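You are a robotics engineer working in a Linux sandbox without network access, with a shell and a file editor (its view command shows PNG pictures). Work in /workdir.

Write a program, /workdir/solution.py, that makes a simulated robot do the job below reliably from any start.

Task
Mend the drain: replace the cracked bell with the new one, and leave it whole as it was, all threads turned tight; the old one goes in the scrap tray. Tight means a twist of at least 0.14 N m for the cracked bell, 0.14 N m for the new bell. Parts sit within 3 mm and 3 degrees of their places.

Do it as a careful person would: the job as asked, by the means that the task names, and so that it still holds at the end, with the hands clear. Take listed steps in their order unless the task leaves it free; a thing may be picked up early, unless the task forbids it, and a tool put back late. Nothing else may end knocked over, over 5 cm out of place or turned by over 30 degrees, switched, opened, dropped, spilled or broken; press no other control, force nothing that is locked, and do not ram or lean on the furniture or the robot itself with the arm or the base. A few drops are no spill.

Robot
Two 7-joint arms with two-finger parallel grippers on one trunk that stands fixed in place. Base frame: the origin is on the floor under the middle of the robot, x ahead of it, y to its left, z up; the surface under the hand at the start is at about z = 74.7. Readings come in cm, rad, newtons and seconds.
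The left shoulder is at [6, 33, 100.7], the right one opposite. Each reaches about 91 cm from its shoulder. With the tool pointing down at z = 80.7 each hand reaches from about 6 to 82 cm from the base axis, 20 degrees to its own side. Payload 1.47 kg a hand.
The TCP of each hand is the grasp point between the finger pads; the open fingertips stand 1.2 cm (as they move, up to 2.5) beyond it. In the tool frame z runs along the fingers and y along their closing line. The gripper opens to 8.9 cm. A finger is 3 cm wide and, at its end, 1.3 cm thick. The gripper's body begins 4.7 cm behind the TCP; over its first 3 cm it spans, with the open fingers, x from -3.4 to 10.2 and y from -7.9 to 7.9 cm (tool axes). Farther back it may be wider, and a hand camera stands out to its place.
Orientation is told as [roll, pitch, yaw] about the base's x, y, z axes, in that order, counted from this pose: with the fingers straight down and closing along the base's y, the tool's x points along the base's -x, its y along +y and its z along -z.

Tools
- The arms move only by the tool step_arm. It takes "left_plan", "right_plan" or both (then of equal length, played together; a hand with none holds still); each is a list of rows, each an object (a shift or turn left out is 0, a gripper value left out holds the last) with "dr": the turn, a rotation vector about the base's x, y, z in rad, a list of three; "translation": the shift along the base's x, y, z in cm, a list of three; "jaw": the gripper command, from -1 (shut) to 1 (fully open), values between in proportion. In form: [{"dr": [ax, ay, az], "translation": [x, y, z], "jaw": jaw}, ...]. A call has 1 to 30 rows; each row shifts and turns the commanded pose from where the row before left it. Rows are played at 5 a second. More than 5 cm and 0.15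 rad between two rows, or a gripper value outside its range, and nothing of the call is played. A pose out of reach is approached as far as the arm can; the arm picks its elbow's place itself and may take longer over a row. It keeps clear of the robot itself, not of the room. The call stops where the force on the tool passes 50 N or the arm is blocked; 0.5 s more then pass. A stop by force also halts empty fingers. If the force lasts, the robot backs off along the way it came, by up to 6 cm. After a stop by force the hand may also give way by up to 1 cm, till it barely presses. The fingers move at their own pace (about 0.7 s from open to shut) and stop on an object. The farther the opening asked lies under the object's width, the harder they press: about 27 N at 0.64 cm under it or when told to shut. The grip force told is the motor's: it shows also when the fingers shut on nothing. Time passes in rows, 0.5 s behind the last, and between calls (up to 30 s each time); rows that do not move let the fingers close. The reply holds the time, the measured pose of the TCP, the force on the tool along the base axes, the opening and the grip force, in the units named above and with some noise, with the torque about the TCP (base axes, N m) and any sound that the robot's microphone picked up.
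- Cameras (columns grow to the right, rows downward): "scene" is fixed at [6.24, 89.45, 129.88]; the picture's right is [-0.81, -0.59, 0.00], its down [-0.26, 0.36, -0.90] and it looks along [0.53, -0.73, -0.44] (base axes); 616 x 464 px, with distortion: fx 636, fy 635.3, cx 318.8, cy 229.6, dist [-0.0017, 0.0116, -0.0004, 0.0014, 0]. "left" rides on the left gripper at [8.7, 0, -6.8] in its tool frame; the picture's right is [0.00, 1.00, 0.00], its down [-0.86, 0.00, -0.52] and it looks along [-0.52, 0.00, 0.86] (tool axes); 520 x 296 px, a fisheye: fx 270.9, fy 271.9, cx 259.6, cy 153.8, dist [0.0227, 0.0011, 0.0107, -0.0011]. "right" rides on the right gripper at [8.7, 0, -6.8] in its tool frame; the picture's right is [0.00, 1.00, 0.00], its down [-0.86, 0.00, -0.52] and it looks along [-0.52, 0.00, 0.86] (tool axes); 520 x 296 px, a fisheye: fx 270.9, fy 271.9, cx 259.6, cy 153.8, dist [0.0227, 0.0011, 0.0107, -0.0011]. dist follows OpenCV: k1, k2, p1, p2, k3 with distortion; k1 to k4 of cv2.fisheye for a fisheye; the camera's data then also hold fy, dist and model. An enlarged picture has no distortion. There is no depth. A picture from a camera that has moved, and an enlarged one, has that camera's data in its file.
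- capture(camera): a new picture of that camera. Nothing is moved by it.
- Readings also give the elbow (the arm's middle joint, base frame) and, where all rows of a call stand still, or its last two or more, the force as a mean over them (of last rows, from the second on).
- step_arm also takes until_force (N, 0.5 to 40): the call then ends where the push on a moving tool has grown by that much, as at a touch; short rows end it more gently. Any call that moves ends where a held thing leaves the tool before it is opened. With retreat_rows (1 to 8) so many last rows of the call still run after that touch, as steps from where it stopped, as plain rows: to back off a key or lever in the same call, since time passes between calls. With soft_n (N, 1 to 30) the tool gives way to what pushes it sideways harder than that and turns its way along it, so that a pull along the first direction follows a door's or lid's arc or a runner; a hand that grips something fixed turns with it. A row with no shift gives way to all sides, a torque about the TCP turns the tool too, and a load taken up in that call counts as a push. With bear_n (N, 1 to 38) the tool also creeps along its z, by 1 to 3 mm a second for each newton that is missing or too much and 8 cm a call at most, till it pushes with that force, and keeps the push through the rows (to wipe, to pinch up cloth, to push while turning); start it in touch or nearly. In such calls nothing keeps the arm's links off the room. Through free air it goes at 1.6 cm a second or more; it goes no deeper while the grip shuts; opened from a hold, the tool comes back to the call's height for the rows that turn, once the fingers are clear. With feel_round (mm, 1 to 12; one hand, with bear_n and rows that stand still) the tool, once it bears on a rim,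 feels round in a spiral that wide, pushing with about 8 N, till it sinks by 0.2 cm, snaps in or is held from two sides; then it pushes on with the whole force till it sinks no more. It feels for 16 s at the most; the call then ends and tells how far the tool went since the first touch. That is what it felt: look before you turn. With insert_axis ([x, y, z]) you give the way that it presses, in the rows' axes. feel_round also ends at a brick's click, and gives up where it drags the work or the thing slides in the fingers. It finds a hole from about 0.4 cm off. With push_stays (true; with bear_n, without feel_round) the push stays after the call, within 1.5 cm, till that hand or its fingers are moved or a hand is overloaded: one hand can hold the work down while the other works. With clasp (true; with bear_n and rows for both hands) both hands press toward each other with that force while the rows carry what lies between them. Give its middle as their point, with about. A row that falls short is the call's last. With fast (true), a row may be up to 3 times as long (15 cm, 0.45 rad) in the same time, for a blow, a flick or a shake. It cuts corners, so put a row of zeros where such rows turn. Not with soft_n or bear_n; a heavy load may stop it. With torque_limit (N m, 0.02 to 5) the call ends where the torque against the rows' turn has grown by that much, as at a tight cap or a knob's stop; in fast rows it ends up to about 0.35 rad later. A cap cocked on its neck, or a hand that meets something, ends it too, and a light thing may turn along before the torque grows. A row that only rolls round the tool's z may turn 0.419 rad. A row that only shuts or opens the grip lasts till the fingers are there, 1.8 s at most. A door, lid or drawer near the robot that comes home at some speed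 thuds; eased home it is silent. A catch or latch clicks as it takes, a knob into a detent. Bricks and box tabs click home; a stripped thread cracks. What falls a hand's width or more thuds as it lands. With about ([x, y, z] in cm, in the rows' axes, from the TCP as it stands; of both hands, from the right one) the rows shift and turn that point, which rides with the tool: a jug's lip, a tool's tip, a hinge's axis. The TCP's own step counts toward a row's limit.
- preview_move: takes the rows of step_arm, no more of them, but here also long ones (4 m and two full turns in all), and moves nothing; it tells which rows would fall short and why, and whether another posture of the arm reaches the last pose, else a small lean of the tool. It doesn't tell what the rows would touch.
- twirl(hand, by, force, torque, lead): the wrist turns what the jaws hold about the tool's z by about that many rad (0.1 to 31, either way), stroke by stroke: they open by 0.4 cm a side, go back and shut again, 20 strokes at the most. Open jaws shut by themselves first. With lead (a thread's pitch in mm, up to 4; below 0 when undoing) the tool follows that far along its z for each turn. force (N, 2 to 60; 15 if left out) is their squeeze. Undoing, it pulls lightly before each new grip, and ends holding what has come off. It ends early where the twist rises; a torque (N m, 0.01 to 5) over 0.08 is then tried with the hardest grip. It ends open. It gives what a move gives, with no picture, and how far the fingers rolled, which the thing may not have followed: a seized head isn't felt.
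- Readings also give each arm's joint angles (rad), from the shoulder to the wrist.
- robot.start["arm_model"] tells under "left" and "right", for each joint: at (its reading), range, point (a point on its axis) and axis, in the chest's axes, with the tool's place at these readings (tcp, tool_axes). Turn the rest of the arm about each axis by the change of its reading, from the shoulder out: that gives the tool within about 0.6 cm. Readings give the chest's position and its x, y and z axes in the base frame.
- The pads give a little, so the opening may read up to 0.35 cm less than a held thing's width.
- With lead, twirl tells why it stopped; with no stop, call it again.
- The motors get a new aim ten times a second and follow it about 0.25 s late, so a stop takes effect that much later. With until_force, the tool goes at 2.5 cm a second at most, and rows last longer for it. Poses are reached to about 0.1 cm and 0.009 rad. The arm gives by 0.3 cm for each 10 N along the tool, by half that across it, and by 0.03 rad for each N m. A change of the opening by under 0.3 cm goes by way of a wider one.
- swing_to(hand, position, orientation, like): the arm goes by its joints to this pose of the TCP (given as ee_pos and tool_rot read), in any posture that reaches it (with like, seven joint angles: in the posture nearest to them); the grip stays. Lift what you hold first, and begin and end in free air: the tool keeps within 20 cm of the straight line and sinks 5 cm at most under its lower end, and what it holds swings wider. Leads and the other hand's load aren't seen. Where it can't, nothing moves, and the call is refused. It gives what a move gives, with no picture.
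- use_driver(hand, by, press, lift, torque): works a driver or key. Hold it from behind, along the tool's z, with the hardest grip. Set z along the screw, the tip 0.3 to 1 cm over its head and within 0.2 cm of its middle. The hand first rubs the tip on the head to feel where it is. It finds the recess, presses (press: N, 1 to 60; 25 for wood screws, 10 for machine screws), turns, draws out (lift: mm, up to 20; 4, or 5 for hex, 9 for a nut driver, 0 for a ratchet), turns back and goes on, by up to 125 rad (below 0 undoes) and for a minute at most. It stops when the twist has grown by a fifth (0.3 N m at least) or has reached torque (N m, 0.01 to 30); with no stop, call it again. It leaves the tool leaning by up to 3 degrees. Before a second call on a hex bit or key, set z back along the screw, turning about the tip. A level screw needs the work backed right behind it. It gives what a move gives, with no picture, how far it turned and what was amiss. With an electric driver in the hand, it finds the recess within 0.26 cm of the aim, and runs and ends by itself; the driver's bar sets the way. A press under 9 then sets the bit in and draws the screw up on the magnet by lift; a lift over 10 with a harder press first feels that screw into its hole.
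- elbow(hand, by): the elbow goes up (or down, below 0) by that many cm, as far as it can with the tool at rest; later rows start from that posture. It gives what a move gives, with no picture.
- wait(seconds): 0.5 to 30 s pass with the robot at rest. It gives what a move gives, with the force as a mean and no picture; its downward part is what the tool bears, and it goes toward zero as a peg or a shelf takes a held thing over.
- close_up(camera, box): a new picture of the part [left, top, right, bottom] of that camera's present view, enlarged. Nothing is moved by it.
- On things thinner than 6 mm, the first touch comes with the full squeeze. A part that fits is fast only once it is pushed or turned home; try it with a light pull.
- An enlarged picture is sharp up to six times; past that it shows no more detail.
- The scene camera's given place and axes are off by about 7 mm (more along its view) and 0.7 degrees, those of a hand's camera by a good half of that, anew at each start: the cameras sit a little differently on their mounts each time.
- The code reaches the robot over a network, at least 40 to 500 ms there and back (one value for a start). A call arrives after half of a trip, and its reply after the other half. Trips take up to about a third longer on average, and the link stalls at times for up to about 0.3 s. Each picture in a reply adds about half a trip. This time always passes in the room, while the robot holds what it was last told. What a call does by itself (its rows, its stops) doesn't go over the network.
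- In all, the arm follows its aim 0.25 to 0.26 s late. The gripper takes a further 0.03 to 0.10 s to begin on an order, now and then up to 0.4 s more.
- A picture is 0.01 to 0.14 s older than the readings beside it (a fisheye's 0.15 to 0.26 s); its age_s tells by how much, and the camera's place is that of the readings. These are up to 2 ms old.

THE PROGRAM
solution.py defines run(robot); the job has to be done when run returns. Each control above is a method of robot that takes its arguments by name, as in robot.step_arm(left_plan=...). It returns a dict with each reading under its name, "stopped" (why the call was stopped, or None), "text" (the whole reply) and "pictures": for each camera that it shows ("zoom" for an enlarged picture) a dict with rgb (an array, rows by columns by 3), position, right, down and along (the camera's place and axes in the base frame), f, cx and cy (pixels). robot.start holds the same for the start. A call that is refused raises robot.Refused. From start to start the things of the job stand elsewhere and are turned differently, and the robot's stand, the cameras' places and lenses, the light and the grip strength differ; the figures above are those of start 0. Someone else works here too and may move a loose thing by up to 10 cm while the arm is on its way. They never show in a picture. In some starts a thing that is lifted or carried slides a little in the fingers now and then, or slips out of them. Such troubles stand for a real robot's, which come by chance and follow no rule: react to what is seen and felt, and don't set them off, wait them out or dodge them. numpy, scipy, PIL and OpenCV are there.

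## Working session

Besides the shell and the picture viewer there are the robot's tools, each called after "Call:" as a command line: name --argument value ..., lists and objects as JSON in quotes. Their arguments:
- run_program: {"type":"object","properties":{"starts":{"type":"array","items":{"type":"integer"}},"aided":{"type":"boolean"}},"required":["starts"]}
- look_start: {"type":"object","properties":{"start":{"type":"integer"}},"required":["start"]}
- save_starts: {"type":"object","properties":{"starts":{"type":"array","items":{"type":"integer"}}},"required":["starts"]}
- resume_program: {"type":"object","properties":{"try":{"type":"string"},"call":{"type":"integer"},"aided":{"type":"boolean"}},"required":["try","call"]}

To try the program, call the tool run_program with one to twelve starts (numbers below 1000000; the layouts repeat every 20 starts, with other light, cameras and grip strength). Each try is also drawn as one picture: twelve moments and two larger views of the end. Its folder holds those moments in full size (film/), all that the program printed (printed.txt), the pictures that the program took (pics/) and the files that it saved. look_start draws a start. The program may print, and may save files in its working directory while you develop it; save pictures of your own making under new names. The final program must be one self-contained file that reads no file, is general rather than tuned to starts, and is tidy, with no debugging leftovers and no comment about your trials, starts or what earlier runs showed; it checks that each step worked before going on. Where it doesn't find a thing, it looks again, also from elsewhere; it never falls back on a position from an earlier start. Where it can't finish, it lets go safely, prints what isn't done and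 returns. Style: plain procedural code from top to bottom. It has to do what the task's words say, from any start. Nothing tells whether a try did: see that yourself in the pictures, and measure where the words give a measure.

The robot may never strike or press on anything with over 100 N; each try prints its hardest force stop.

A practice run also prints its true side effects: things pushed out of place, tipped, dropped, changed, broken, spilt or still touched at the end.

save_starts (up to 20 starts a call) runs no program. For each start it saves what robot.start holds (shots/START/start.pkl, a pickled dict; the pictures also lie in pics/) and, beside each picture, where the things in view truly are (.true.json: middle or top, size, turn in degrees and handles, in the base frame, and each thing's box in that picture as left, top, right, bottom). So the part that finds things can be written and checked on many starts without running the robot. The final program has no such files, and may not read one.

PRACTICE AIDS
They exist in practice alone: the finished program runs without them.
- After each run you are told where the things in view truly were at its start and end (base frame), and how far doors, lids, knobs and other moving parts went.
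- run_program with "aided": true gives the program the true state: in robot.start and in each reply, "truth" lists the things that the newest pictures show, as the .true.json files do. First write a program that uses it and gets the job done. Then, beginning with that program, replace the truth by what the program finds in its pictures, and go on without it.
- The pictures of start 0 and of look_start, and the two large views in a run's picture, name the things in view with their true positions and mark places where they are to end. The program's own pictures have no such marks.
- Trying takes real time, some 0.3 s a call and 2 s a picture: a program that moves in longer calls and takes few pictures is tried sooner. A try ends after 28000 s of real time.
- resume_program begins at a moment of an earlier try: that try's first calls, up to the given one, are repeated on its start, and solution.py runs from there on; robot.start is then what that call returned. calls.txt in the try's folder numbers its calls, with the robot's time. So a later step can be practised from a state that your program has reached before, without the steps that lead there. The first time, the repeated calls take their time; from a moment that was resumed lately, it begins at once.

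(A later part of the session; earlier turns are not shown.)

```bash
cd /workdir; cat dev/build.sh; cat src/vision.py
```

```text
#!/bin/bash
cd /workdir
if [ "$1" = final ]; then cat src/vision.py src/motion.py src/job.py > solution.py
else cat src/vision.py src/motion.py src/job.py dev/hooks.py dev/trace.py $@ > solution.py; fi
python3 -m py_compile solution.py && rm -rf __pycache__
"""Mend the drain: take out cover and basket, swap the cracked bell for the new one, put all back.

Lengths are in cm, angles in rad. A part's pose is (foot, axis): the middle of its underside and the
unit vector from there towards its handle. The hand cameras find poses; the fingertips find heights.
"""
import cv2
import numpy as np
from scipy.optimize import least_squares
from scipy.spatial.transform import Rotation

UP = np.array([0.0, 0.0, 1.0])
TOOL_DOWN = np.diag([-1.0, 1.0, -1.0])
WOOD = np.array([146.0, 110.0, 76.0])     # pictures are balanced so that the table has this colour
RANDOM = np.random.default_rng(0)

# Round parts. An edge is (radius, height, kind, normal of the face before it, normal of the face after
# it), with normals as (outward, upward). Kinds: an "outline" counts only against the background, a
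# "ridge" wherever one of its faces shows, a "groove" where both do. A patch is (colour, radius, height).
# "face" is the height at which the fingertips meet the part beside its handle, "width" the handle's,
# "step" the turn after which the part looks the same, and "wall" the heights at which its side is checked.
# For a part whose edges can be "faint", the border of that colour counts as an edge too.
TOP, SIDE, UNDER = (0, 1), (1, 0), (0, -1)
BELL = dict(radius=3.6, middle=1.7, face=3.25, width=1.2, wall=(0.6, 1.2, 1.8, 2.4),
            edges=[(3.6, 0.0, "ridge", UNDER, SIDE), (3.6, 3.0, "ridge", SIDE, (1, 1)),
                   (3.3, 3.3, "ridge", (1, 1), TOP), (3.35, 0.0, "ridge", UNDER, UNDER)])
PARTS = {
    "rim": dict(radius=9.1, middle=0.0, patches=[("grey", 8.4, 0.0)],
                edges=[(9.1, 0.0, "ridge", SIDE, TOP), (7.75, 0.0, "ridge", TOP, (-1, 0))]),
    "cover": dict(radius=7.5, middle=0.3, face=0.35, width=2.4, step=np.pi / 6, faint="dark",
                  edges=[(7.5, 0.0, "outline", UNDER, SIDE), (7.5, 0.35, "outline", SIDE, TOP),
                         (1.15, 2.4, "ridge", TOP, TOP)],
                  patches=[("dark", 6.9, 0.35), ("dark", 4.8, 0.35), ("dark", 2.6, 0.35)]),
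    "basket": dict(radius=7.0, middle=1.3, face=0.37, width=1.6, step=np.pi / 2,
                   edges=[(7.0, 2.2, "outline", (2.2, -1.3), SIDE), (7.0, 2.38, "outline", SIDE, TOP),
                          (6.2, 2.38, "ridge", TOP, TOP), (5.5, 0.25, "groove", (-2.1, 0.7), TOP),
                          (0.8, 2.6, "outline", SIDE, TOP)],
                   patches=[("steel", 6.6, 2.38), ("steel", 4.0, 0.25), ("blue", 0.3, 2.5)]),
    "cracked bell": dict(BELL, faint="brown",
                         patches=[("brown", 3.1, 0.5), ("brown", 3.1, 2.8), ("brown", 1.6, 1.6), ("brown", 0.3, 4.2)]),
    "new bell": dict(BELL,
                     patches=[("light", 3.1, 0.5), ("light", 3.1, 2.8), ("light", 1.6, 1.6), ("grey", 0.3, 4.2)]),
}

READ = {}                                                   # the newest readings
TONE = {}                                                   # per camera: the table's raw colour
MOUNT = {"left": np.zeros(6), "right": np.zeros(6)}         # per camera: its shift and turn on the mount


# ---------------------------------------------------------------- geometry

def unit(v):
    return v / (np.linalg.norm(v, axis=-1, keepdims=True) + 1e-9)


def turn(vector):
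    return Rotation.from_rotvec(vector).as_matrix()


def wrap(angle, period=2 * np.pi):
    return (angle + period / 2) % period - period / 2


def tilt_of(axis):
    return np.arccos(np.clip(axis[2], -1, 1))


def lean_to(axis):
    """The rotation vector that takes the vertical to this axis by the shortest way."""
    return unit(np.cross(UP, axis) + [1e-7, 0, 0]) * tilt_of(axis)


def tool_pose(hand):
    return (np.array(READ[hand + "_ee_pos"], float),
            Rotation.from_euler("xyz", READ[hand + "_tool_rot"]).as_matrix() @ TOOL_DOWN)


# ---------------------------------------------------------------- pictures

def remounted(view, mount):
    """The view with its camera where this correction of the mount puts it."""
    return dict(view, eye=view["position"] + mount[:3] @ view["given"], axes=turn(mount[3:]) @ view["given"])


def project(view, points):
    q = (points - view["eye"]) @ view["axes"].T
    off = np.hypot(q[..., 0], q[..., 1]) + 1e-9
    angle = np.minimum(np.arctan2(off, q[..., 2]), 1.5)
    k, a2 = view["dist"], angle * angle
    scale = angle * (1 + a2 * (k[0] + a2 * (k[1] + a2 * (k[2] + a2 * k[3])))) / off
    return np.stack([view["cx"] + view["f"] * scale * q[..., 0], view["cy"] + view["fy"] * scale * q[..., 1]], -1)


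def pixels(image, uv):
    """Nearest pixels; places outside the picture take its border."""
    return image[np.clip(uv[..., 1] + 0.5, 0, image.shape[0] - 1).astype(int),
                 np.clip(uv[..., 0] + 0.5, 0, image.shape[1] - 1).astype(int)]


def sample(image, uv):
    uv = uv.astype(np.float32)
    return cv2.remap(image, uv[..., 0], uv[..., 1], cv2.INTER_LINEAR, borderMode=cv2.BORDER_REPLICATE)


def colour_ratios(rgb):
    log = np.log(cv2.GaussianBlur(rgb, (0, 0), 1.0) + 4)
    return log[..., 0] - log[..., 1], log[..., 1] - log[..., 2]


def colour_masks(rgb):
    red, yellow = colour_ratios(rgb)
    level = cv2.GaussianBlur(rgb, (0, 0), 1.0).mean(-1) / WOOD.mean()
    grey = (red < 0.16) & (red > -0.14) & (np.abs(yellow) < 0.17)
    blue = (red < -0.05) & (yellow < -0.1)
    mirrored = (np.abs(red - 0.2) < 0.2) & (np.abs(yellow - 0.22) < 0.25) & (level < 0.85)
    return {"grey": grey, "steel": grey | mirrored, "blue": blue, "light": (grey | blue) & (level > 0.7),
            "dark": (np.abs(red) < 0.22) & (np.abs(yellow) < 0.27) & (level < 0.62),
            "brown": (yellow > 0.24) & (yellow - red > 0.125) & (red > 0.05), "red": (red > 0.55) & (yellow < 0.3),
            "wood": (np.abs(red - 0.3) < 0.13) & (np.abs(yellow - red - 0.06) < 0.11) & (level > 0.3)}


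def make_view(hand, picture):
    """A hand camera's picture with its geometry, its colour classes and the pixels that no finger hides."""
    raw = picture["rgb"].astype(np.float32)
    if hand not in TONE:
        red, yellow = colour_ratios(raw)
        wood = (np.abs(red - 0.29) < 0.13) & (np.abs(yellow - 0.36) < 0.12) & (raw.mean(-1) > 50)
        TONE[hand] = np.median(raw[wood], axis=0) if wood.any() else WOOD
    rgb = (raw * WOOD / TONE[hand]).astype(np.float32)
    rgb[raw.min(-1) > 245] = rgb[raw.min(-1) > 245].mean(-1, keepdims=True)
    u, _, vt = np.linalg.svd([picture["right"], picture["down"], picture["along"]])
    view = {key: np.array(picture[key], float) for key in ("position", "f", "fy", "cx", "cy", "dist")}
    view = remounted(dict(view, given=u @ vt, colours=colour_masks(rgb)), MOUNT[hand])
    lab = cv2.cvtColor(np.clip(rgb / 280, 0, 1), cv2.COLOR_RGB2Lab)
    view["lab"] = cv2.GaussianBlur(lab, (0, 0), 0.7) * np.float32([1, 1.5, 1.5])

    clear = np.zeros(raw.shape[:2], np.uint8)
    clear[3:-3, 3:-3] = 1
    tcp, axes = tool_pose(hand)
    half = READ[hand + "_grip_width"] / 2
    tip = 2.75 - 1.3 * (half / 4.45) ** 2.5
    for side in (-1, 1):
        for section in (((1.6, 1.15, tip), (1.6, 1.6, tip - 3.8)), ((1.6, 1.6, tip - 3.8), (1.8, 3.3, tip - 5.4))):
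            corners = np.array([[x * wide, side * (half + y), z] for wide, thick, z in section
                                for x in (-1, 1) for y in (-0.15, thick)])
            hull = cv2.convexHull(project(view, tcp + corners @ axes.T).astype(np.int32))
            cv2.fillConvexPoly(clear, hull, 0)
    view["clear"] = clear > 0
    return view


def edge_distances(view):
    """For eight directions across an edge: each pixel's distance from the nearest such edge."""
    if "distances" not in view:
        dx, dy = (cv2.Sobel(view["lab"], cv2.CV_32F, *order) for order in ((1, 0), (0, 1)))
        across = 0.5 * np.arctan2(2 * (dx * dy).sum(-1), (dx * dx - dy * dy).sum(-1))
        size = 10 * np.sqrt((dx * dx + dy * dy).sum(-1))
        edges = cv2.Canny((size * np.cos(across)).astype(np.int16), (size * np.sin(across)).astype(np.int16),
                          90, 180, L2gradient=True) > 0
        view["distances"] = np.stack([
            cv2.distanceTransform((~(edges & (np.abs(wrap(across - k * np.pi / 8, np.pi)) < 0.38))).astype(np.uint8),
                                  cv2.DIST_L2, 3) for k in range(8)], -1)
    return view["distances"]


# ---------------------------------------------------------------- finding parts

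def edge_points(name, foot, axis, view, spacing):
    """Points along the edges of a part in n poses: places, pixels, normals in the picture, and which show."""
    part = PARTS[name]
    height = ((view["eye"] - foot) * axis).sum(-1, keepdims=True)
    aside = view["eye"] - foot - height * axis
    away = np.linalg.norm(aside, axis=-1, keepdims=True)
    u = unit(aside)[:, None]
    v = np.cross(axis[:, None], u)
    places, tangents, shown = [], [], []
    for r, h, kind, *normals in part["edges"]:
        angle = np.linspace(0, 2 * np.pi, int(2 * np.pi * np.sqrt(r * part["radius"]) / (spacing * part["radius"])),
                            endpoint=False)
        cos, sin = np.cos(angle)[:, None], np.sin(angle)[:, None]
        one, two = (out * (away * cos.T - r) + up * (height - h) > 0 for out, up in normals)
        places.append(h * axis[:, None] + r * (cos * u + sin * v))
        tangents.append(cos * v - sin * u)
        shown.append({"outline": one ^ two, "ridge": one | two, "groove": one & two}[kind])
    cos = np.minimum(part["radius"] / away, 1)[:, None]
    for h in part.get("wall", ()):
        for side in (-1, 1):
            places.append(h * axis[:, None] + part["radius"] * (cos * u + side * np.sqrt(1 - cos * cos) * v))
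            tangents.append(axis[:, None])
            shown.append(cos[:, 0] < 0.9)
    places = foot[:, None] + np.concatenate(places, 1)
    uv = project(view, places)
    along = unit(project(view, places + 0.02 * np.concatenate(tangents, 1)) - uv)
    return places, uv, along[..., ::-1] * [1, -1], np.concatenate(shown, 1)


def colour_match(name, foot, axis, views):
    """For n poses: how far the pictures have the part's colours where it would be, 0 to 1."""
    u = unit(np.cross(axis, [0.83, 0.55, 0.09]))[:, None]
    angle = np.arange(8)[:, None] * np.pi / 4
    ring = np.cos(angle) * u + np.sin(angle) * np.cross(axis[:, None], u)
    shares = []
    for colour, r, h in PARTS[name]["patches"]:
        hits, count = 0.5, 1.5
        for view in views:
            uv = project(view, (foot + h * axis)[:, None] + r * ring)
            clear = pixels(view["clear"], uv)
            hits = hits + (pixels(view["colours"][colour], uv) & clear).sum(1)
            count = count + clear.sum(1)
        shares.append(hits / count)
    return np.exp(np.mean(np.log(shares), axis=0))


def edge_match(name, foot, axis, views, slack):
    """For n poses: how near the pictures have edges to the part's, within about slack cm, 0 to 1."""
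    total = 0
    for view in views:
        _, uv, normals, shown = edge_points(name, foot, axis, view, 0.26)
        direction = np.round(np.arctan2(normals[..., 1], normals[..., 0]) * 8 / np.pi).astype(int) % 8
        distance = np.take_along_axis(pixels(edge_distances(view), uv), direction[..., None], -1)[..., 0]
        width = 1 + slack * view["f"] / np.linalg.norm(foot - view["eye"], axis=-1, keepdims=True)
        near = np.where(pixels(view["clear"], uv), 1 / (1 + (distance / width) ** 2), 0.35)
        total = total + (near * shown).sum(1) / (shown.sum(1) + 1)
    return total / len(views)


def visible_edge_points(name, pose, view):
    """The edge points that nothing hides: places, pixels and normals. Also how many face the camera at all."""
    places, uv, normals, facing = (a[0] for a in edge_points(name, pose[0][None], pose[1][None], view, 0.06))
    shown = facing & pixels(view["clear"], uv + 2 * normals) & pixels(view["clear"], uv - 2 * normals)
    return places[shown], uv[shown], normals[shown], facing.sum()


def measure_edges(name, pose, view, reach):
    """The strongest edge within reach pixels of each visible edge point: places, pixels and normals."""
    places, uv, normals, _ = visible_edge_points(name, pose, view)
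    if len(places) == 0:
        return places, uv, normals
    steps = np.arange(-reach - 1.5, reach + 1.6, 0.5)
    profile = sample(view["lab"], uv[:, None] + steps[:, None] * normals[:, None])
    slope, steps = np.linalg.norm(profile[:, 4:] - profile[:, :-4], axis=-1), steps[3:-3]
    before, here, after = slope[:, :-2], slope[:, 1:-1], slope[:, 2:]
    peaks = np.sqrt(here) * ((here >= before) & (here > after) & (here > 2.5)) / (1 + (steps / reach) ** 2)
    best, found = peaks.argmax(1), peaks.max(1) > 0
    before, here, after = (a[np.arange(len(best)), best] for a in (before, here, after))
    miss = steps[best] + 0.25 * (before - after) / np.minimum(before - 2 * here + after, -1e-6)
    return places[found], (uv + miss[:, None] * normals)[found], normals[found]


def refine(name, pose, views, firm):
    """Fit the pose to the edges in the pictures; firm holds the axis as it is."""
    for reach in (4, 2.5, 1.5):
        foot, axis = pose
        edges = [measure_edges(name, pose, view, reach) for view in views]
        across = turn(lean_to(axis))[:, :2]

        def misfit(x):
            spin = turn(across @ x[3:] / 5)
            rows = [((project(view, (places - foot) @ spin.T + foot + x[:3]) - uv) * normals).sum(1)
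                    for view, (places, uv, normals) in zip(views, edges)]
            return np.concatenate(rows + [x[:3] * 0.5, x[3:] * (1000 if firm else 0.5)])

        x = least_squares(misfit, np.zeros(5), loss="cauchy", f_scale=0.6, max_nfev=12).x
        pose = foot + x[:3], axis if firm else turn(across @ x[3:] / 5) @ axis
    return pose


def pose_score(name, pose, views):
    """How well the pictures bear a pose out, 0 to 1: by its colours, and by edges that run where its own do."""
    hits, count = 0, 10
    for view in views:
        _, uv, normals, facing = visible_edge_points(name, pose, view)
        count += max(len(uv), 0.6 * facing)
        if len(uv):
            steps = np.stack([normals, normals[:, ::-1] * [1, -1]])
            across, along = np.linalg.norm(sample(view["lab"], uv + steps) - sample(view["lab"], uv - steps), axis=-1)
            plain = across > 3 * along + 1.5
            if "faint" in PARTS[name]:
                own = view["colours"][PARTS[name]["faint"]]
                plain |= (pixels(own, uv + 2.5 * normals) != pixels(own, uv - 2.5 * normals)) & (across > 1.5 * along)
            hits += plain.sum()
    return hits / count * np.sqrt(colour_match(name, pose[0][None], pose[1][None], views)[0])


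def search(name, views, middle, spread, axis=UP, sway=0.0):
    """The part's best pose with its middle within spread of this one and its axis within sway of this one.

    Random poses climb towards a better match, and the worse ones drop out. Gives the pose and a score.
    """
    lift = PARTS[name]["middle"]
    low, high = np.subtract(middle, spread), np.add(middle, spread)
    count = int(np.clip(np.prod(2 * np.add(spread, [0.5] * 3)) * (3 + 12 * sway), 1000, 120000))
    centres = RANDOM.uniform(low, high, (count, 3))
    cos, around = RANDOM.uniform(np.cos(sway), 1, count), RANDOM.uniform(0, 2 * np.pi, count)
    sin = np.sqrt(1 - cos * cos)
    axes = np.stack([sin * np.cos(around), sin * np.sin(around), cos], -1) @ turn(lean_to(axis)).T
    keep = np.argsort(-colour_match(name, centres - lift * axes, axes, views))[:4000]
    centres, axes = centres[keep], axes[keep]

    slack = min(0.6, 0.4 * np.max(spread))
    for survivors in (200, 140, 100, 70, 50, 35, 25, 18, 12, 8, 6, 4):
        feet = centres - lift * axes
        score = edge_match(name, feet, axes, views, slack) * np.sqrt(colour_match(name, feet, axes, views))
        score[axes @ axis < np.cos(sway) - 1e-6] = 0
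        if survivors == 200:
            keep = np.argsort(-score)[:survivors]
        else:
            families = score.reshape(-1, 14)
            keep = (np.arange(len(families)) * 14 + families.argmax(1))[np.argsort(-families.max(1))[:survivors]]
        stride = np.tile(np.r_[0, np.linspace(0.3, 1.3, 13)], len(keep))[:, None] * slack
        best = list(zip(feet[keep], axes[keep]))
        centres, axes = np.repeat(centres[keep], 14, 0), np.repeat(axes[keep], 14, 0)
        rays = unit(centres - views[0]["eye"]) * RANDOM.normal(size=(len(centres), 1))
        centres = np.clip(centres + stride * (RANDOM.normal(size=centres.shape) + 1.5 * rays), low, high)
        axes = unit(axes + stride * RANDOM.normal(size=axes.shape) * min(sway, 1.5 / PARTS[name]["radius"]))
        slack *= 0.83

    poses = [refine(name, pose, views, sway == 0) for pose in best[:3] + [(middle - lift * axis, axis)]]
    return max(((pose, pose_score(name, pose, views)) for pose in poses), key=lambda found: found[1])


def calibrate(hand, views, guess):
    """Find how the camera sits on its mount from several views of the rim. Gives the rim's middle, or None."""
    found = [search("rim", [view], guess, [2.2, 2.2, 2.5]) for view in views]
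    common = np.median([pose[0] for pose, _ in found], axis=0)
    poses = [max(first, search("rim", [view], common, [0.8] * 3), key=lambda each: each[1])[0]
             for first, view in zip(found, views)]
    x = np.r_[MOUNT[hand], common]
    for _ in range(3):
        edges = [measure_edges("rim", pose, view, 1.5) for pose, view in zip(poses, views)]

        def misfit(y):
            rows = [((project(remounted(view, y[:6]), places - pose[0] + y[6:]) - uv) * normals).sum(1)
                    for view, pose, (places, uv, normals) in zip(views, poses, edges)]
            return np.concatenate(rows + [y[:3] * 2, y[3:6] * 80])

        x = least_squares(misfit, x, loss="soft_l1", f_scale=0.3, x_scale=[1, 1, 1, 0.05, 0.05, 0.05, 1, 1, 1]).x
        views, poses = [remounted(view, x[:6]) for view in views], [(x[6:], UP)] * len(views)
    if min(pose_score("rim", poses[0], [view]) for view in views) < 0.58 or np.linalg.norm(x[3:6]) > 0.04:
        return None
    MOUNT[hand] = x[:6]
    return x[6:]


def plane_points(pose, height, x, y):
    """Points at this height over the part's foot, in axes that lean with the part."""
    foot, axis = pose
    return foot + np.stack(np.broadcast_arrays(x, y, height), -1) @ turn(lean_to(axis)).T


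def bar_direction(pose, views):
    """The yaw of a bell's bar, and how plainly a bar shows there."""
    yaws = np.radians(np.arange(0, 180, 0.5))
    cos, sin = np.cos(yaws)[:, None, None], np.sin(yaws)[:, None, None]
    x, y = np.linspace(-1.9, 1.9, 20)[:, None], np.linspace(-1.1, 1.1, 23)
    points = plane_points(pose, 4.6, x * cos - y * sin, x * sin + y * cos)
    plain, sharp = 0, 0
    for view in views:
        light = sample(view["lab"][..., 0], project(view, points).reshape(len(yaws), -1, 2)).reshape(points.shape[:3])
        across = np.diff(light.mean(1))
        plain = plain + np.abs(across).sum(1) - np.abs(np.diff(light, axis=1)).sum(1).mean(1)
        sharp = sharp + (across ** 2).sum(1)
    near = np.abs(wrap(yaws - yaws[plain.argmax()], np.pi)) < 0.16
    return yaws[(sharp * near).argmax()], (plain.max() - np.median(plain)) / len(views)


def pattern_yaw(name, pose, view, expected):
    """The yaw of the cover's slots or of the basket's rows of holes that is nearest to the expected one."""
    if name == "cover":
        angle, radius = np.radians(np.arange(0, 360, 0.5)), np.linspace(4.0, 6.0, 12)[:, None]
        uv = project(view, plane_points(pose, 0.35, radius * np.cos(angle), radius * np.sin(angle)))
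        change = np.sqrt(np.linalg.norm(np.gradient(sample(view["lab"], uv), axis=1), axis=-1))
        clear = pixels(view["clear"], uv)
        wave = ((change - change[clear].mean()) * clear * np.exp(12j * angle)).sum()
    else:
        x, y = np.meshgrid(*[np.arange(-5, 5, 0.05)] * 2, indexing="ij")
        uv = project(view, plane_points(pose, 0.25, x, y))
        light = np.log(sample(view["lab"][..., 0], uv) + 3)
        floor = pixels(view["clear"], uv) & (np.abs(np.hypot(x, y) - 3.3) < 1.9)
        spectrum = np.abs(np.fft.fft2((light - cv2.GaussianBlur(light, (0, 0), 8)) * floor, (512, 512)))
        fx, fy = np.meshgrid(*[np.fft.fftfreq(512)] * 2, indexing="ij")
        wave = (spectrum ** 6 * np.exp(4j * np.arctan2(fy, fx))).sum()
    step = PARTS[name]["step"]
    return expected + wrap(np.angle(wave) * step / (2 * np.pi) - expected, step)


def plan_view(views, colour, middle, half, cell):
    """A square of the level plane through middle: its points, where a view has this colour, where any view sees it."""
    steps = np.arange(-half, half + cell / 2, cell)
    points = plane_points((middle, UP), 0.0, steps[:, None], steps)
    has, seen = False, False
    for view in views:
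        uv = project(view, points)
        clear = pixels(view["clear"], uv)
        has, seen = has | (pixels(view["colours"][colour], uv) & clear), seen | clear
    return points, has, seen


def match_tray(views, middle):
    """The red tray's middle in the level plane around this point, and how well it matches, up to 1."""
    points, red, seen = plan_view(views, "red", middle, 34, 0.5)
    evidence = np.where(red, 1.0, np.where(seen, -1.0, 0.0)).astype(np.float32)
    x, y = np.meshgrid(*[np.arange(-12, 12.1, 0.5)] * 2, indexing="ij")
    best = (-1.0, None)
    for yaw in np.radians(np.arange(0, 180, 10)):
        along, across = x * np.cos(yaw) + y * np.sin(yaw), y * np.cos(yaw) - x * np.sin(yaw)
        beyond = np.maximum(np.abs(along) - 7.4, np.abs(across) - 6.4)
        inside, around = beyond < 0, (beyond > 0.5) & (beyond < 2.5)
        match = cv2.filter2D(evidence, -1, (0.7 * inside / inside.sum() - 0.3 * around / around.sum()),
                             borderType=cv2.BORDER_CONSTANT)
        if match.max() > best[0]:
            best = (match.max(), points[np.unravel_index(match.argmax(), match.shape)])
    return best[1], best[0]
```

```bash
cd /workdir; cat src/motion.py; sed -n 1,330p src/job.py
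```

```text
# ---------------------------------------------------------------- moving

YAW = {"left": 0.0, "right": 0.0}                           # each wrist's turn, counted on past half a turn


def note(reply):
    READ.update({key: value for key, value in reply.items() if key.startswith(("left_", "right_"))})
    return reply


def tool_axes(yaw, axis=UP):
    """The tool's axes when it is turned by yaw and its fingers point against this axis."""
    return turn(lean_to(axis)) @ turn(yaw * UP) @ TOOL_DOWN


def attitude(hand):
    """The tool's present yaw and axis."""
    axes = tool_pose(hand)[1]
    level = turn(-lean_to(-axes[:, 2])) @ axes @ TOOL_DOWN
    YAW[hand] += wrap(np.arctan2(level[1, 0], level[0, 0]) - YAW[hand])
    return YAW[hand], -axes[:, 2]


def jaw(opening):
    return float(np.clip(opening / 4.45 - 1, -1, 1))


def move(robot, hand, position=None, yaw=None, axis=None, stride=3.0, swing=0.14, opening=None, **limits):
    """Go straight to a pose; what is left out stays. Gives why the arm stopped early, or None."""
    start, (yaw0, axis0) = tool_pose(hand)[0], attitude(hand)
    shift = np.zeros(3) if position is None else np.subtract(position, start)
    roll = 0.0 if yaw is None else yaw - yaw0
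    bend = np.zeros(3) if axis is None else lean_to(axis) - lean_to(axis0)
    count = int(np.ceil(max(1, np.linalg.norm(shift) / stride, (abs(roll) + np.linalg.norm(bend)) / swing)))
    frames = [turn(lean_to(axis0) + share * bend) @ turn((yaw0 + share * roll) * UP)
              for share in np.linspace(0, 1, count + 1)]
    rows = [{"translation": (shift / count).tolist(), "dr": Rotation.from_matrix(b @ a.T).as_rotvec().tolist()}
            for a, b in zip(frames, frames[1:])]
    if opening is not None:
        rows[0]["jaw"] = jaw(opening)
    for first in range(0, count, 30):
        YAW[hand] += roll * min(30, count - first) / count / 2
        stopped = note(robot.step_arm(**{hand + "_plan": rows[first:first + 30]}, **limits))["stopped"]
        attitude(hand)
        if stopped:
            return stopped
    return None


def set_fingers(robot, hand, opening):
    note(robot.step_arm(**{hand + "_plan": [{"jaw": jaw(opening)}]}))
    return READ[hand + "_grip_width"]


def look(robot, hand):
    """A picture from the hand's camera, once the arm has come to rest."""
    note(robot.wait(seconds=0.5))
    return make_view(hand, note(robot.capture(camera=hand))["pictures"][hand])


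# ---------------------------------------------------------------- getting about

SIDE_OF = {"left": 1, "right": -1}
WRIST = {"left": (-0.9, 4.3), "right": (-4.8, 0.3)}         # yaws that each wrist reaches with ease
FINGERTIP = 2.42                                            # from the TCP, with the fingers nearly shut
STAND_HEIGHT = 12.85                                        # from the table to the top of the drain's rim
STAND_WIDTH = 20.5
STAND_REACH = 14.0                                          # from the drain's axis, with its brackets
SEAT_DEPTH = {"cover": 0.85, "basket": 3.65, "cracked bell": 8.55, "new bell": 8.55}
THREAD_TURN, THREAD_RISE = np.pi / 2, 0.3
TWIST = 0.3                                                 # N m, well over the 0.14 that counts as tight
GOOD, SURE = 0.5, 0.72                                      # scores of a part: the least believed, and beyond doubt
PLAIN_BAR = 28                                              # the least plainness of a bar that is believed
TUMBLED = 1.1                                               # the tilt past which a bell is not taken by its bar
MOST_LEAN = 1.15                                            # how far a hand at the table leans with its camera up
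TRIES = 8

DRAIN = {}                                                  # per hand: the rim's middle as its camera sees it
LAST = {}                                                   # per thing: where it was last seen or let go
TURNED = {}                                                 # per part: its yaw when last seen
HOME = {}                                                   # per part: its yaw and touch height in the whole drain


def flat_distance(a, b):
    return np.hypot(a[0] - b[0], a[1] - b[1])


def at_height(place, z):
    return np.array([place[0], place[1], z])


def seat(hand, name):
    return DRAIN[hand] - SEAT_DEPTH[name] * UP


def table_height(hand):
    return DRAIN[hand][2] - STAND_HEIGHT


def make_room(robot, hand, place):
    """Send the other hand out to its own side if it is near the place where this one is going."""
    other = "right" if hand == "left" else "left"
    here = tool_pose(other)[0]
    if (here[1] - place[1]) * SIDE_OF[other] < 28:
        high = max(here[2], DRAIN[hand][2] + 17)
        move(robot, other, at_height(here, high))
        move(robot, other, [DRAIN[hand][0] - 8, place[1] + 33 * SIDE_OF[other], high], 0.0, UP)


def travel(robot, hand, position, yaw, axis=UP, opening=None, **limits):
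    """Take the empty hand to a pose, over everything on the table. Tells whether it arrived."""
    make_room(robot, hand, position)
    here, high = tool_pose(hand)[0], DRAIN[hand][2] + 9
    sideways = np.linalg.norm(np.cross(position - here, axis))
    if sideways > 3 or abs(yaw - attitude(hand)[0]) > 0.4 or axis @ attitude(hand)[1] < 0.97:
        if here[2] < high - 0.5 and move(robot, hand, at_height(here, high)):
            return False
        if position[2] < high and move(robot, hand, at_height(position, high), yaw, axis, opening=opening):
            return False
    if move(robot, hand, position, yaw, axis, opening=opening, **limits):
        return False
    tcp, axes = tool_pose(hand)
    return np.linalg.norm(tcp - position) < 1 and np.abs(axes - tool_axes(yaw, axis)).max() < 0.06


def look_at(robot, hand, place, back=5.0, aside=0.0, height=13.0, yaw=0.0):
    """A picture of a place from this height over the rim, with the hand drawn back towards its camera."""
    shift = turn(yaw * UP) @ [-back, aside * SIDE_OF[hand], 0]
    travel(robot, hand, at_height(place + shift, DRAIN[hand][2] + height), yaw)
    return look(robot, hand)


def back_off(robot, hand, opening=None):
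    """Open the fingers, if asked to, and draw the hand straight back."""
    if opening is not None:
        set_fingers(robot, hand, opening)
    move(robot, hand, tool_pose(hand)[0] + 7 * attitude(hand)[1], stride=2.0)


# ---------------------------------------------------------------- looking for things

def find_drain(robot):
    """The rough place of the rim's middle, from the dark cover in it, or None."""
    tcp = tool_pose("left")[0]
    view = make_view("left", robot.start["pictures"]["left"])
    for shift in ((-8, -6, 0), (6, 0, 0), (0, 15, 0), None):
        (foot, _), score = search("cover", [view], view["eye"] + [16, 0, -29], [24, 40, 8])
        if score > GOOD:
            (rim, _), score = search("rim", [view], foot + 0.5 * UP, [1.5, 1.5, 1.8])
            if score > GOOD:
                return rim
        if shift is not None:
            move(robot, "left", tcp + shift)
            view = look(robot, "left")
    return None


def survey_drain(robot, hand, guess):
    """Look at the rim from five poses to learn its place and the camera's. Tells whether that worked."""
    side = SIDE_OF[hand]
    DRAIN[hand] = guess
    for lower in (0, -2, 2):
        views = []
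        for shift, yaw, axis in (((3, 9, 15), 0, UP), ((0, 7, 14), np.pi / 2, (0, 0.4, 1)),
                                 ((-4, 0, 16), 0, (-0.4, 0, 1)), ((0, 0, 17), 0, UP), ((0, 0, 10), 0, UP)):
            travel(robot, hand, guess + np.multiply(shift, [1, side, 1]) - lower * UP, yaw * side,
                   unit(np.multiply(axis, [1.0, side, 1])), opening=4.2)
            views.append(look(robot, hand))
        rim = calibrate(hand, views, guess)
        if rim is not None:
            DRAIN[hand] = rim
            return True
    return False


def settled(hand, name, pose):
    """The pose without its noise: level if it is nearly so, and in the seat if that hides the part's edges."""
    (foot, axis), home = pose, seat(hand, name)
    if name == "cover" and flat_distance(foot, home) < 0.7 and abs(foot[2] - home[2]) < 1.4 and tilt_of(axis) < 0.07:
        return home, UP
    return (foot, UP) if tilt_of(axis) < 0.04 else pose


def believable(hand, name, pose, views):
    """Whether the part can lie so: not inside the stand, a bell with a bar only at its top, others not overturned."""
    foot, axis = pose
    x, y, z = foot + PARTS[name]["middle"] * axis - DRAIN[hand]
    lowest = PARTS[name]["middle"] - SEAT_DEPTH[name] - 0.5 + 0.8 * max(np.hypot(x, y) - 1, 0)
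    if max(abs(x), abs(y)) < STAND_WIDTH / 2 and z < min(lowest, -1) or z < -STAND_HEIGHT - 0.5:
        return False
    if "bell" not in name:
        return tilt_of(axis) < 1.6
    facing = np.mean([unit(view["eye"] - foot) @ axis for view in views])
    if abs(facing) < 0.65:
        return True
    near_end = pose if facing > 0 else (foot + 3.3 * axis, -axis)
    return (bar_direction(near_end, views)[1] > PLAIN_BAR) == (facing > 0)


def best_pose(hand, name, views, near):
    """The part's likeliest pose and its score: level on the table, in its seat or, given two views, any way at all."""
    lift, table = PARTS[name]["middle"], table_height(hand)
    found = [search(name, views, at_height(near, table + lift), [22, 26, 0.5]),
             search(name, views, seat(hand, name) + lift * UP, [1.0, 1.0, 0.6])]
    if len(views) > 1:
        lying = at_height(near, table + 4.5)
        for middle, spread in ((DRAIN[hand] - UP, [10, 10, 6]), (lying, [18, 20, 3.5]), (lying, [5, 5, 3.5])):
            (foot, axis), _ = search(name, views, middle, spread, sway=np.pi if "bell" in name else 1.7)
            for end in (1, -1):
                pose, score = search(name, views, foot + lift * axis, [2.5] * 3, end * axis, 0.7)
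                found.append((pose, score - 0.03))
    scores = [score if believable(hand, name, pose, views) else 0.0 for pose, score in found]
    return settled(hand, name, found[np.argmax(scores)][0]), max(scores)


def find(robot, hand, name, unsure):
    """The part's pose and the pictures that show it, or None. It is sought where it was last, then all round.

    A part that should be standing level is believed from one picture; any other needs two that aim at it.
    """
    drain, side = DRAIN[hand], SIDE_OF[hand]
    best, least = None, GOOD
    places = [LAST[name]] + [drain + [x, y * side, 0] for x, y in ((-4, 20), (0, 0), (-4, 40), (14, 20))]
    for _ in range(7):
        near = places.pop(0)
        views = [look_at(robot, hand, near)]
        if not unsure:
            pose, score = best_pose(hand, name, views, near)
            if score > GOOD:
                return pose, views
            unsure = True
        views.append(look_at(robot, hand, near, 9, 9 if (near - drain)[1] * side > -5 else -9, 16))
        pose, score = best_pose(hand, name, views, near)
        if flat_distance(pose[0], near) > 12:
            if score > least and flat_distance(pose[0], drain) < 48:
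                places.insert(0, pose[0])
        elif score > least:
            best, least = (pose, views), score + 0.1        # a find farther afield has to be clearly better
        if least > SURE or not places:
            break
    return best


def find_tray(robot, hand, near):
    """The middle of the tray's floor, or None. It is sought near this place, then to both sides of it."""
    for aside in (0, 14, -14, -40):
        view = look_at(robot, hand, near, 8, aside, 17)
        middle, score = match_tray([view], at_height(tool_pose(hand)[0] + [8, 0, 0], table_height(hand) + 2))
        if score > 0.45:
            return at_height(middle, table_height(hand) + 0.4)
    return None


def free_spots(robot, hand, radii, leaving=None):
    """Bare table on this hand's side for one or two round parts, counting as bare the place that a part is leaving."""
    drain, table = DRAIN[hand], table_height(hand)
    middle = at_height(drain + [-4, 24 * SIDE_OF[hand], 0], table)
    views = [look_at(robot, hand, middle, back, 0, 20) for back in (13, 2)]
    points, wood, _ = plan_view(views, "wood", middle, 26, 0.5)
    wood = cv2.medianBlur(wood.astype(np.uint8), 3)
    if leaving is not None:
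        wood[np.linalg.norm((points - leaving)[..., :2], axis=-1) < 5] = 1
    wood[np.linalg.norm((points - drain)[..., :2], axis=-1) < STAND_REACH] = 0
    room = cv2.distanceTransform(np.pad(wood, 1), cv2.DIST_L2, 5)[1:-1:2, 1:-1:2].ravel() * 0.5
    points = points[::2, ::2].reshape(-1, 3)
    roomy = (room > min(radii) - 2) & ((points - drain)[:, 1] * SIDE_OF[hand] > 8)
    if not roomy.any():
        return None
    points, room = points[roomy], room[roomy]
    cost = 0.04 * np.linalg.norm(points - drain, axis=-1)
    if len(radii) == 1:
        return [points[np.argmax(np.minimum(room - radii[0], 4) - cost)]]
    between = np.linalg.norm(points[:, None] - points, axis=-1) - sum(radii)
    margin = np.minimum(np.minimum(between, 3), np.minimum((room - radii[0])[:, None], room - radii[1]))
    worth = margin - 0.5 * (cost[:, None] + cost) + 0.02 * (points[:, None, 0] - points[:, 0])
    return [points[index] for index in np.unravel_index(worth.argmax(), worth.shape)]


# ---------------------------------------------------------------- handling parts

def crowding(hand, tcp, axes):
    """How deep the gripper's body and the wrist would reach into the table or the stand, with a margin."""
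    sections = ((-4.7, (-3.5, 3.5), 6.5), (-6.5, (7, 10.5), 3.5), (-14, (-5.5, 5.5), 4), (-22, (-6, 6), 4))
    body = np.array([[x, y, z] for z, xs, wide in sections for x in xs for y in (-wide, 0, wide)])
    points = tcp + body @ axes.T - DRAIN[hand]
    in_stand = np.minimum(13 - np.abs(points[:, :2]).max(1), 1.5 - points[:, 2])
    return np.maximum(np.maximum(in_stand, 2 - STAND_HEIGHT - points[:, 2]), 0).sum()


def choose_yaw(hand, tcp, axis, yaw, step, liked):
    """Of this yaw and those whole steps from it, one that leaves the hand room, its camera up, near the liked one."""
    yaws = [y for y in yaw + step * np.arange(-30, 30) if WRIST[hand][0] <= y <= WRIST[hand][1]]
    return min(yaws, key=lambda y: crowding(hand, tcp, tool_axes(y, axis)) + 0.3 * abs(y - liked)
               - 8 * np.sin(tilt_of(axis)) * tool_axes(y, axis)[2, 0])


def feel(robot, hand, shift):
    """Go slowly by this shift till something is touched. Gives the TCP there, or None."""
    if move(robot, hand, tool_pose(hand)[0] + shift, stride=0.3, until_force=3):
        return tool_pose(hand)[0]
    return None


def in_socket(hand, name, pose):
    return "bell" in name and np.linalg.norm(pose[0] - seat(hand, name)) < 1 and tilt_of(pose[1]) < 0.15


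def grip_handle(robot, hand, name, pose, views):
    """Take the part by its handle, checking on the way that it is still there. Gives the hold, or None."""
    part = PARTS[name]
    opening, reach = part["width"] + 2.2, part["face"] + FINGERTIP
    if "bell" in name:
        yaw = -2.9 if in_socket(hand, name, pose) else -1.0
    else:
        yaw = choose_yaw(hand, pose[0] + reach * pose[1], pose[1], 0.0, np.pi / 6, 0.0)
    for gap, least, drift, limits in ((6.0, 0.4, 1.2, {}), (1.3, 0.3, 0.5, {"until_force": 5})):
        foot, axis = pose
        if "bell" in name:
            TURNED[name] = bar_direction(pose, views)[0]
            yaw = choose_yaw(hand, foot + reach * axis, axis, TURNED[name], np.pi, yaw)
        if not travel(robot, hand, foot + (reach + gap) * axis, yaw, axis, opening, **limits):
            back_off(robot, hand)
            return None
        views = [look(robot, hand)]
        pose, score = search(name, views, foot + part["middle"] * axis, [1.0] * 3, axis, 0.15 if tilt_of(axis) else 0.0)
        pose = settled(hand, name, pose)
        if score < least or np.linalg.norm(pose[0] - foot) > drift:
            back_off(robot, hand)
            return None
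        if "bell" not in name:
            TURNED[name] = pattern_yaw(name, pose, views[0], TURNED.get(name, 0.0))

    foot, axis = pose
    level = tilt_of(axis) < 0.1                             # a leaning part is not pressed, lest it slide
    move(robot, hand, foot + (reach + 1.1) * axis, axis=axis, stride=1.0)
    touch = feel(robot, hand, -(2.1 if level else 0.8) * axis)
    if touch is None and level or touch is not None and (touch - foot) @ axis > reach + 0.8:
        back_off(robot, hand)
        return None
    if touch is not None:
        move(robot, hand, touch + 0.25 * axis)
        foot = foot + ((touch - foot) @ axis - reach) * axis
        HOME.setdefault(name, {"yaw": TURNED[name], "touch": touch[2]})
    if abs(set_fingers(robot, hand, 0) - part["width"]) > 0.4:
        back_off(robot, hand, opening)
        return None
    tcp, axes = tool_pose(hand)
    return {"name": name, "by_handle": True, "width": READ[hand + "_grip_width"],
            "foot": (foot - tcp) @ axes * [1, 0, 1], "axis": axis @ axes, "yaw": TURNED[name] - attitude(hand)[0]}


def across_body(hand, pose):
    """A grip across a bell's width, ready to tip it from its head onto its side, or from there onto its foot."""
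    foot, axis = pose
    tcp, tilt = foot + 1.7 * axis + 0.4 * UP, tilt_of(axis)
    on_end = np.sin(tilt) < 0.14
    facing = np.mean(WRIST[hand]) + wrap(np.arctan2(-axis[1], -axis[0]) - np.mean(WRIST[hand]))
    facing = SIDE_OF[hand] * np.pi / 2 if on_end else facing
    yaw = choose_yaw(hand, tcp, UP, facing, 0.3 if on_end else np.pi, facing)
    tip = tilt - np.pi / 2 if tilt > 1.9 else min(tilt, MOST_LEAN)
    if np.cos(yaw - facing) < 0 and not on_end:             # from this side the bell can only be turned round
        tip = 0.0
    lean = turn(yaw * UP) @ turn([0, -max(tip - MOST_LEAN, 0), 0]) @ UP
    return {"tcp": tcp, "yaw": yaw, "axis": lean, "opening": 8.9, "widths": (6.5, 7.9), "tip": min(tip, MOST_LEAN),
            "foot": np.array([0, 0, 4.0])}


def over_lip(hand, pose):
    """A grip on the wall of a bell that lies open end up, where its lip is high and far from the drain's rim."""
    foot, axis = pose
    angle = np.arange(24) * np.pi / 12
    outward = max(plane_points((np.zeros(3), axis), 0.0, np.cos(angle), np.sin(angle)),
                  key=lambda way: abs(flat_distance(foot + 5 * way, DRAIN[hand]) - PARTS["rim"]["radius"]) + 2 * way[2])
    lean = unit(UP - axis)
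    tcp = foot + 0.8 * axis + 3.35 * outward + (FINGERTIP - 0.8) * lean
    level = turn(-lean_to(lean)) @ outward
    yaw = choose_yaw(hand, tcp, lean, np.arctan2(-level[0], level[1]), np.pi, YAW[hand])
    return {"tcp": tcp, "yaw": yaw, "axis": lean, "opening": 2.6, "widths": (0.12, 1.2), "tip": 0.0,
            "foot": np.array([0, -3.4 * np.sign(outward @ tool_axes(yaw, lean)[:, 1]), 5.6])}


def grip_body(robot, hand, name, pose):
    """Take a bell whose bar is out of reach. Gives the hold, or None.

    The hold's "tip" tells how far a turn of the hand, camera upward, can bring the bell towards upright.
    """
    grip = across_body(hand, pose)
    hemmed_in = (flat_distance(pose[0], DRAIN[hand]) < STAND_WIDTH / 2
```

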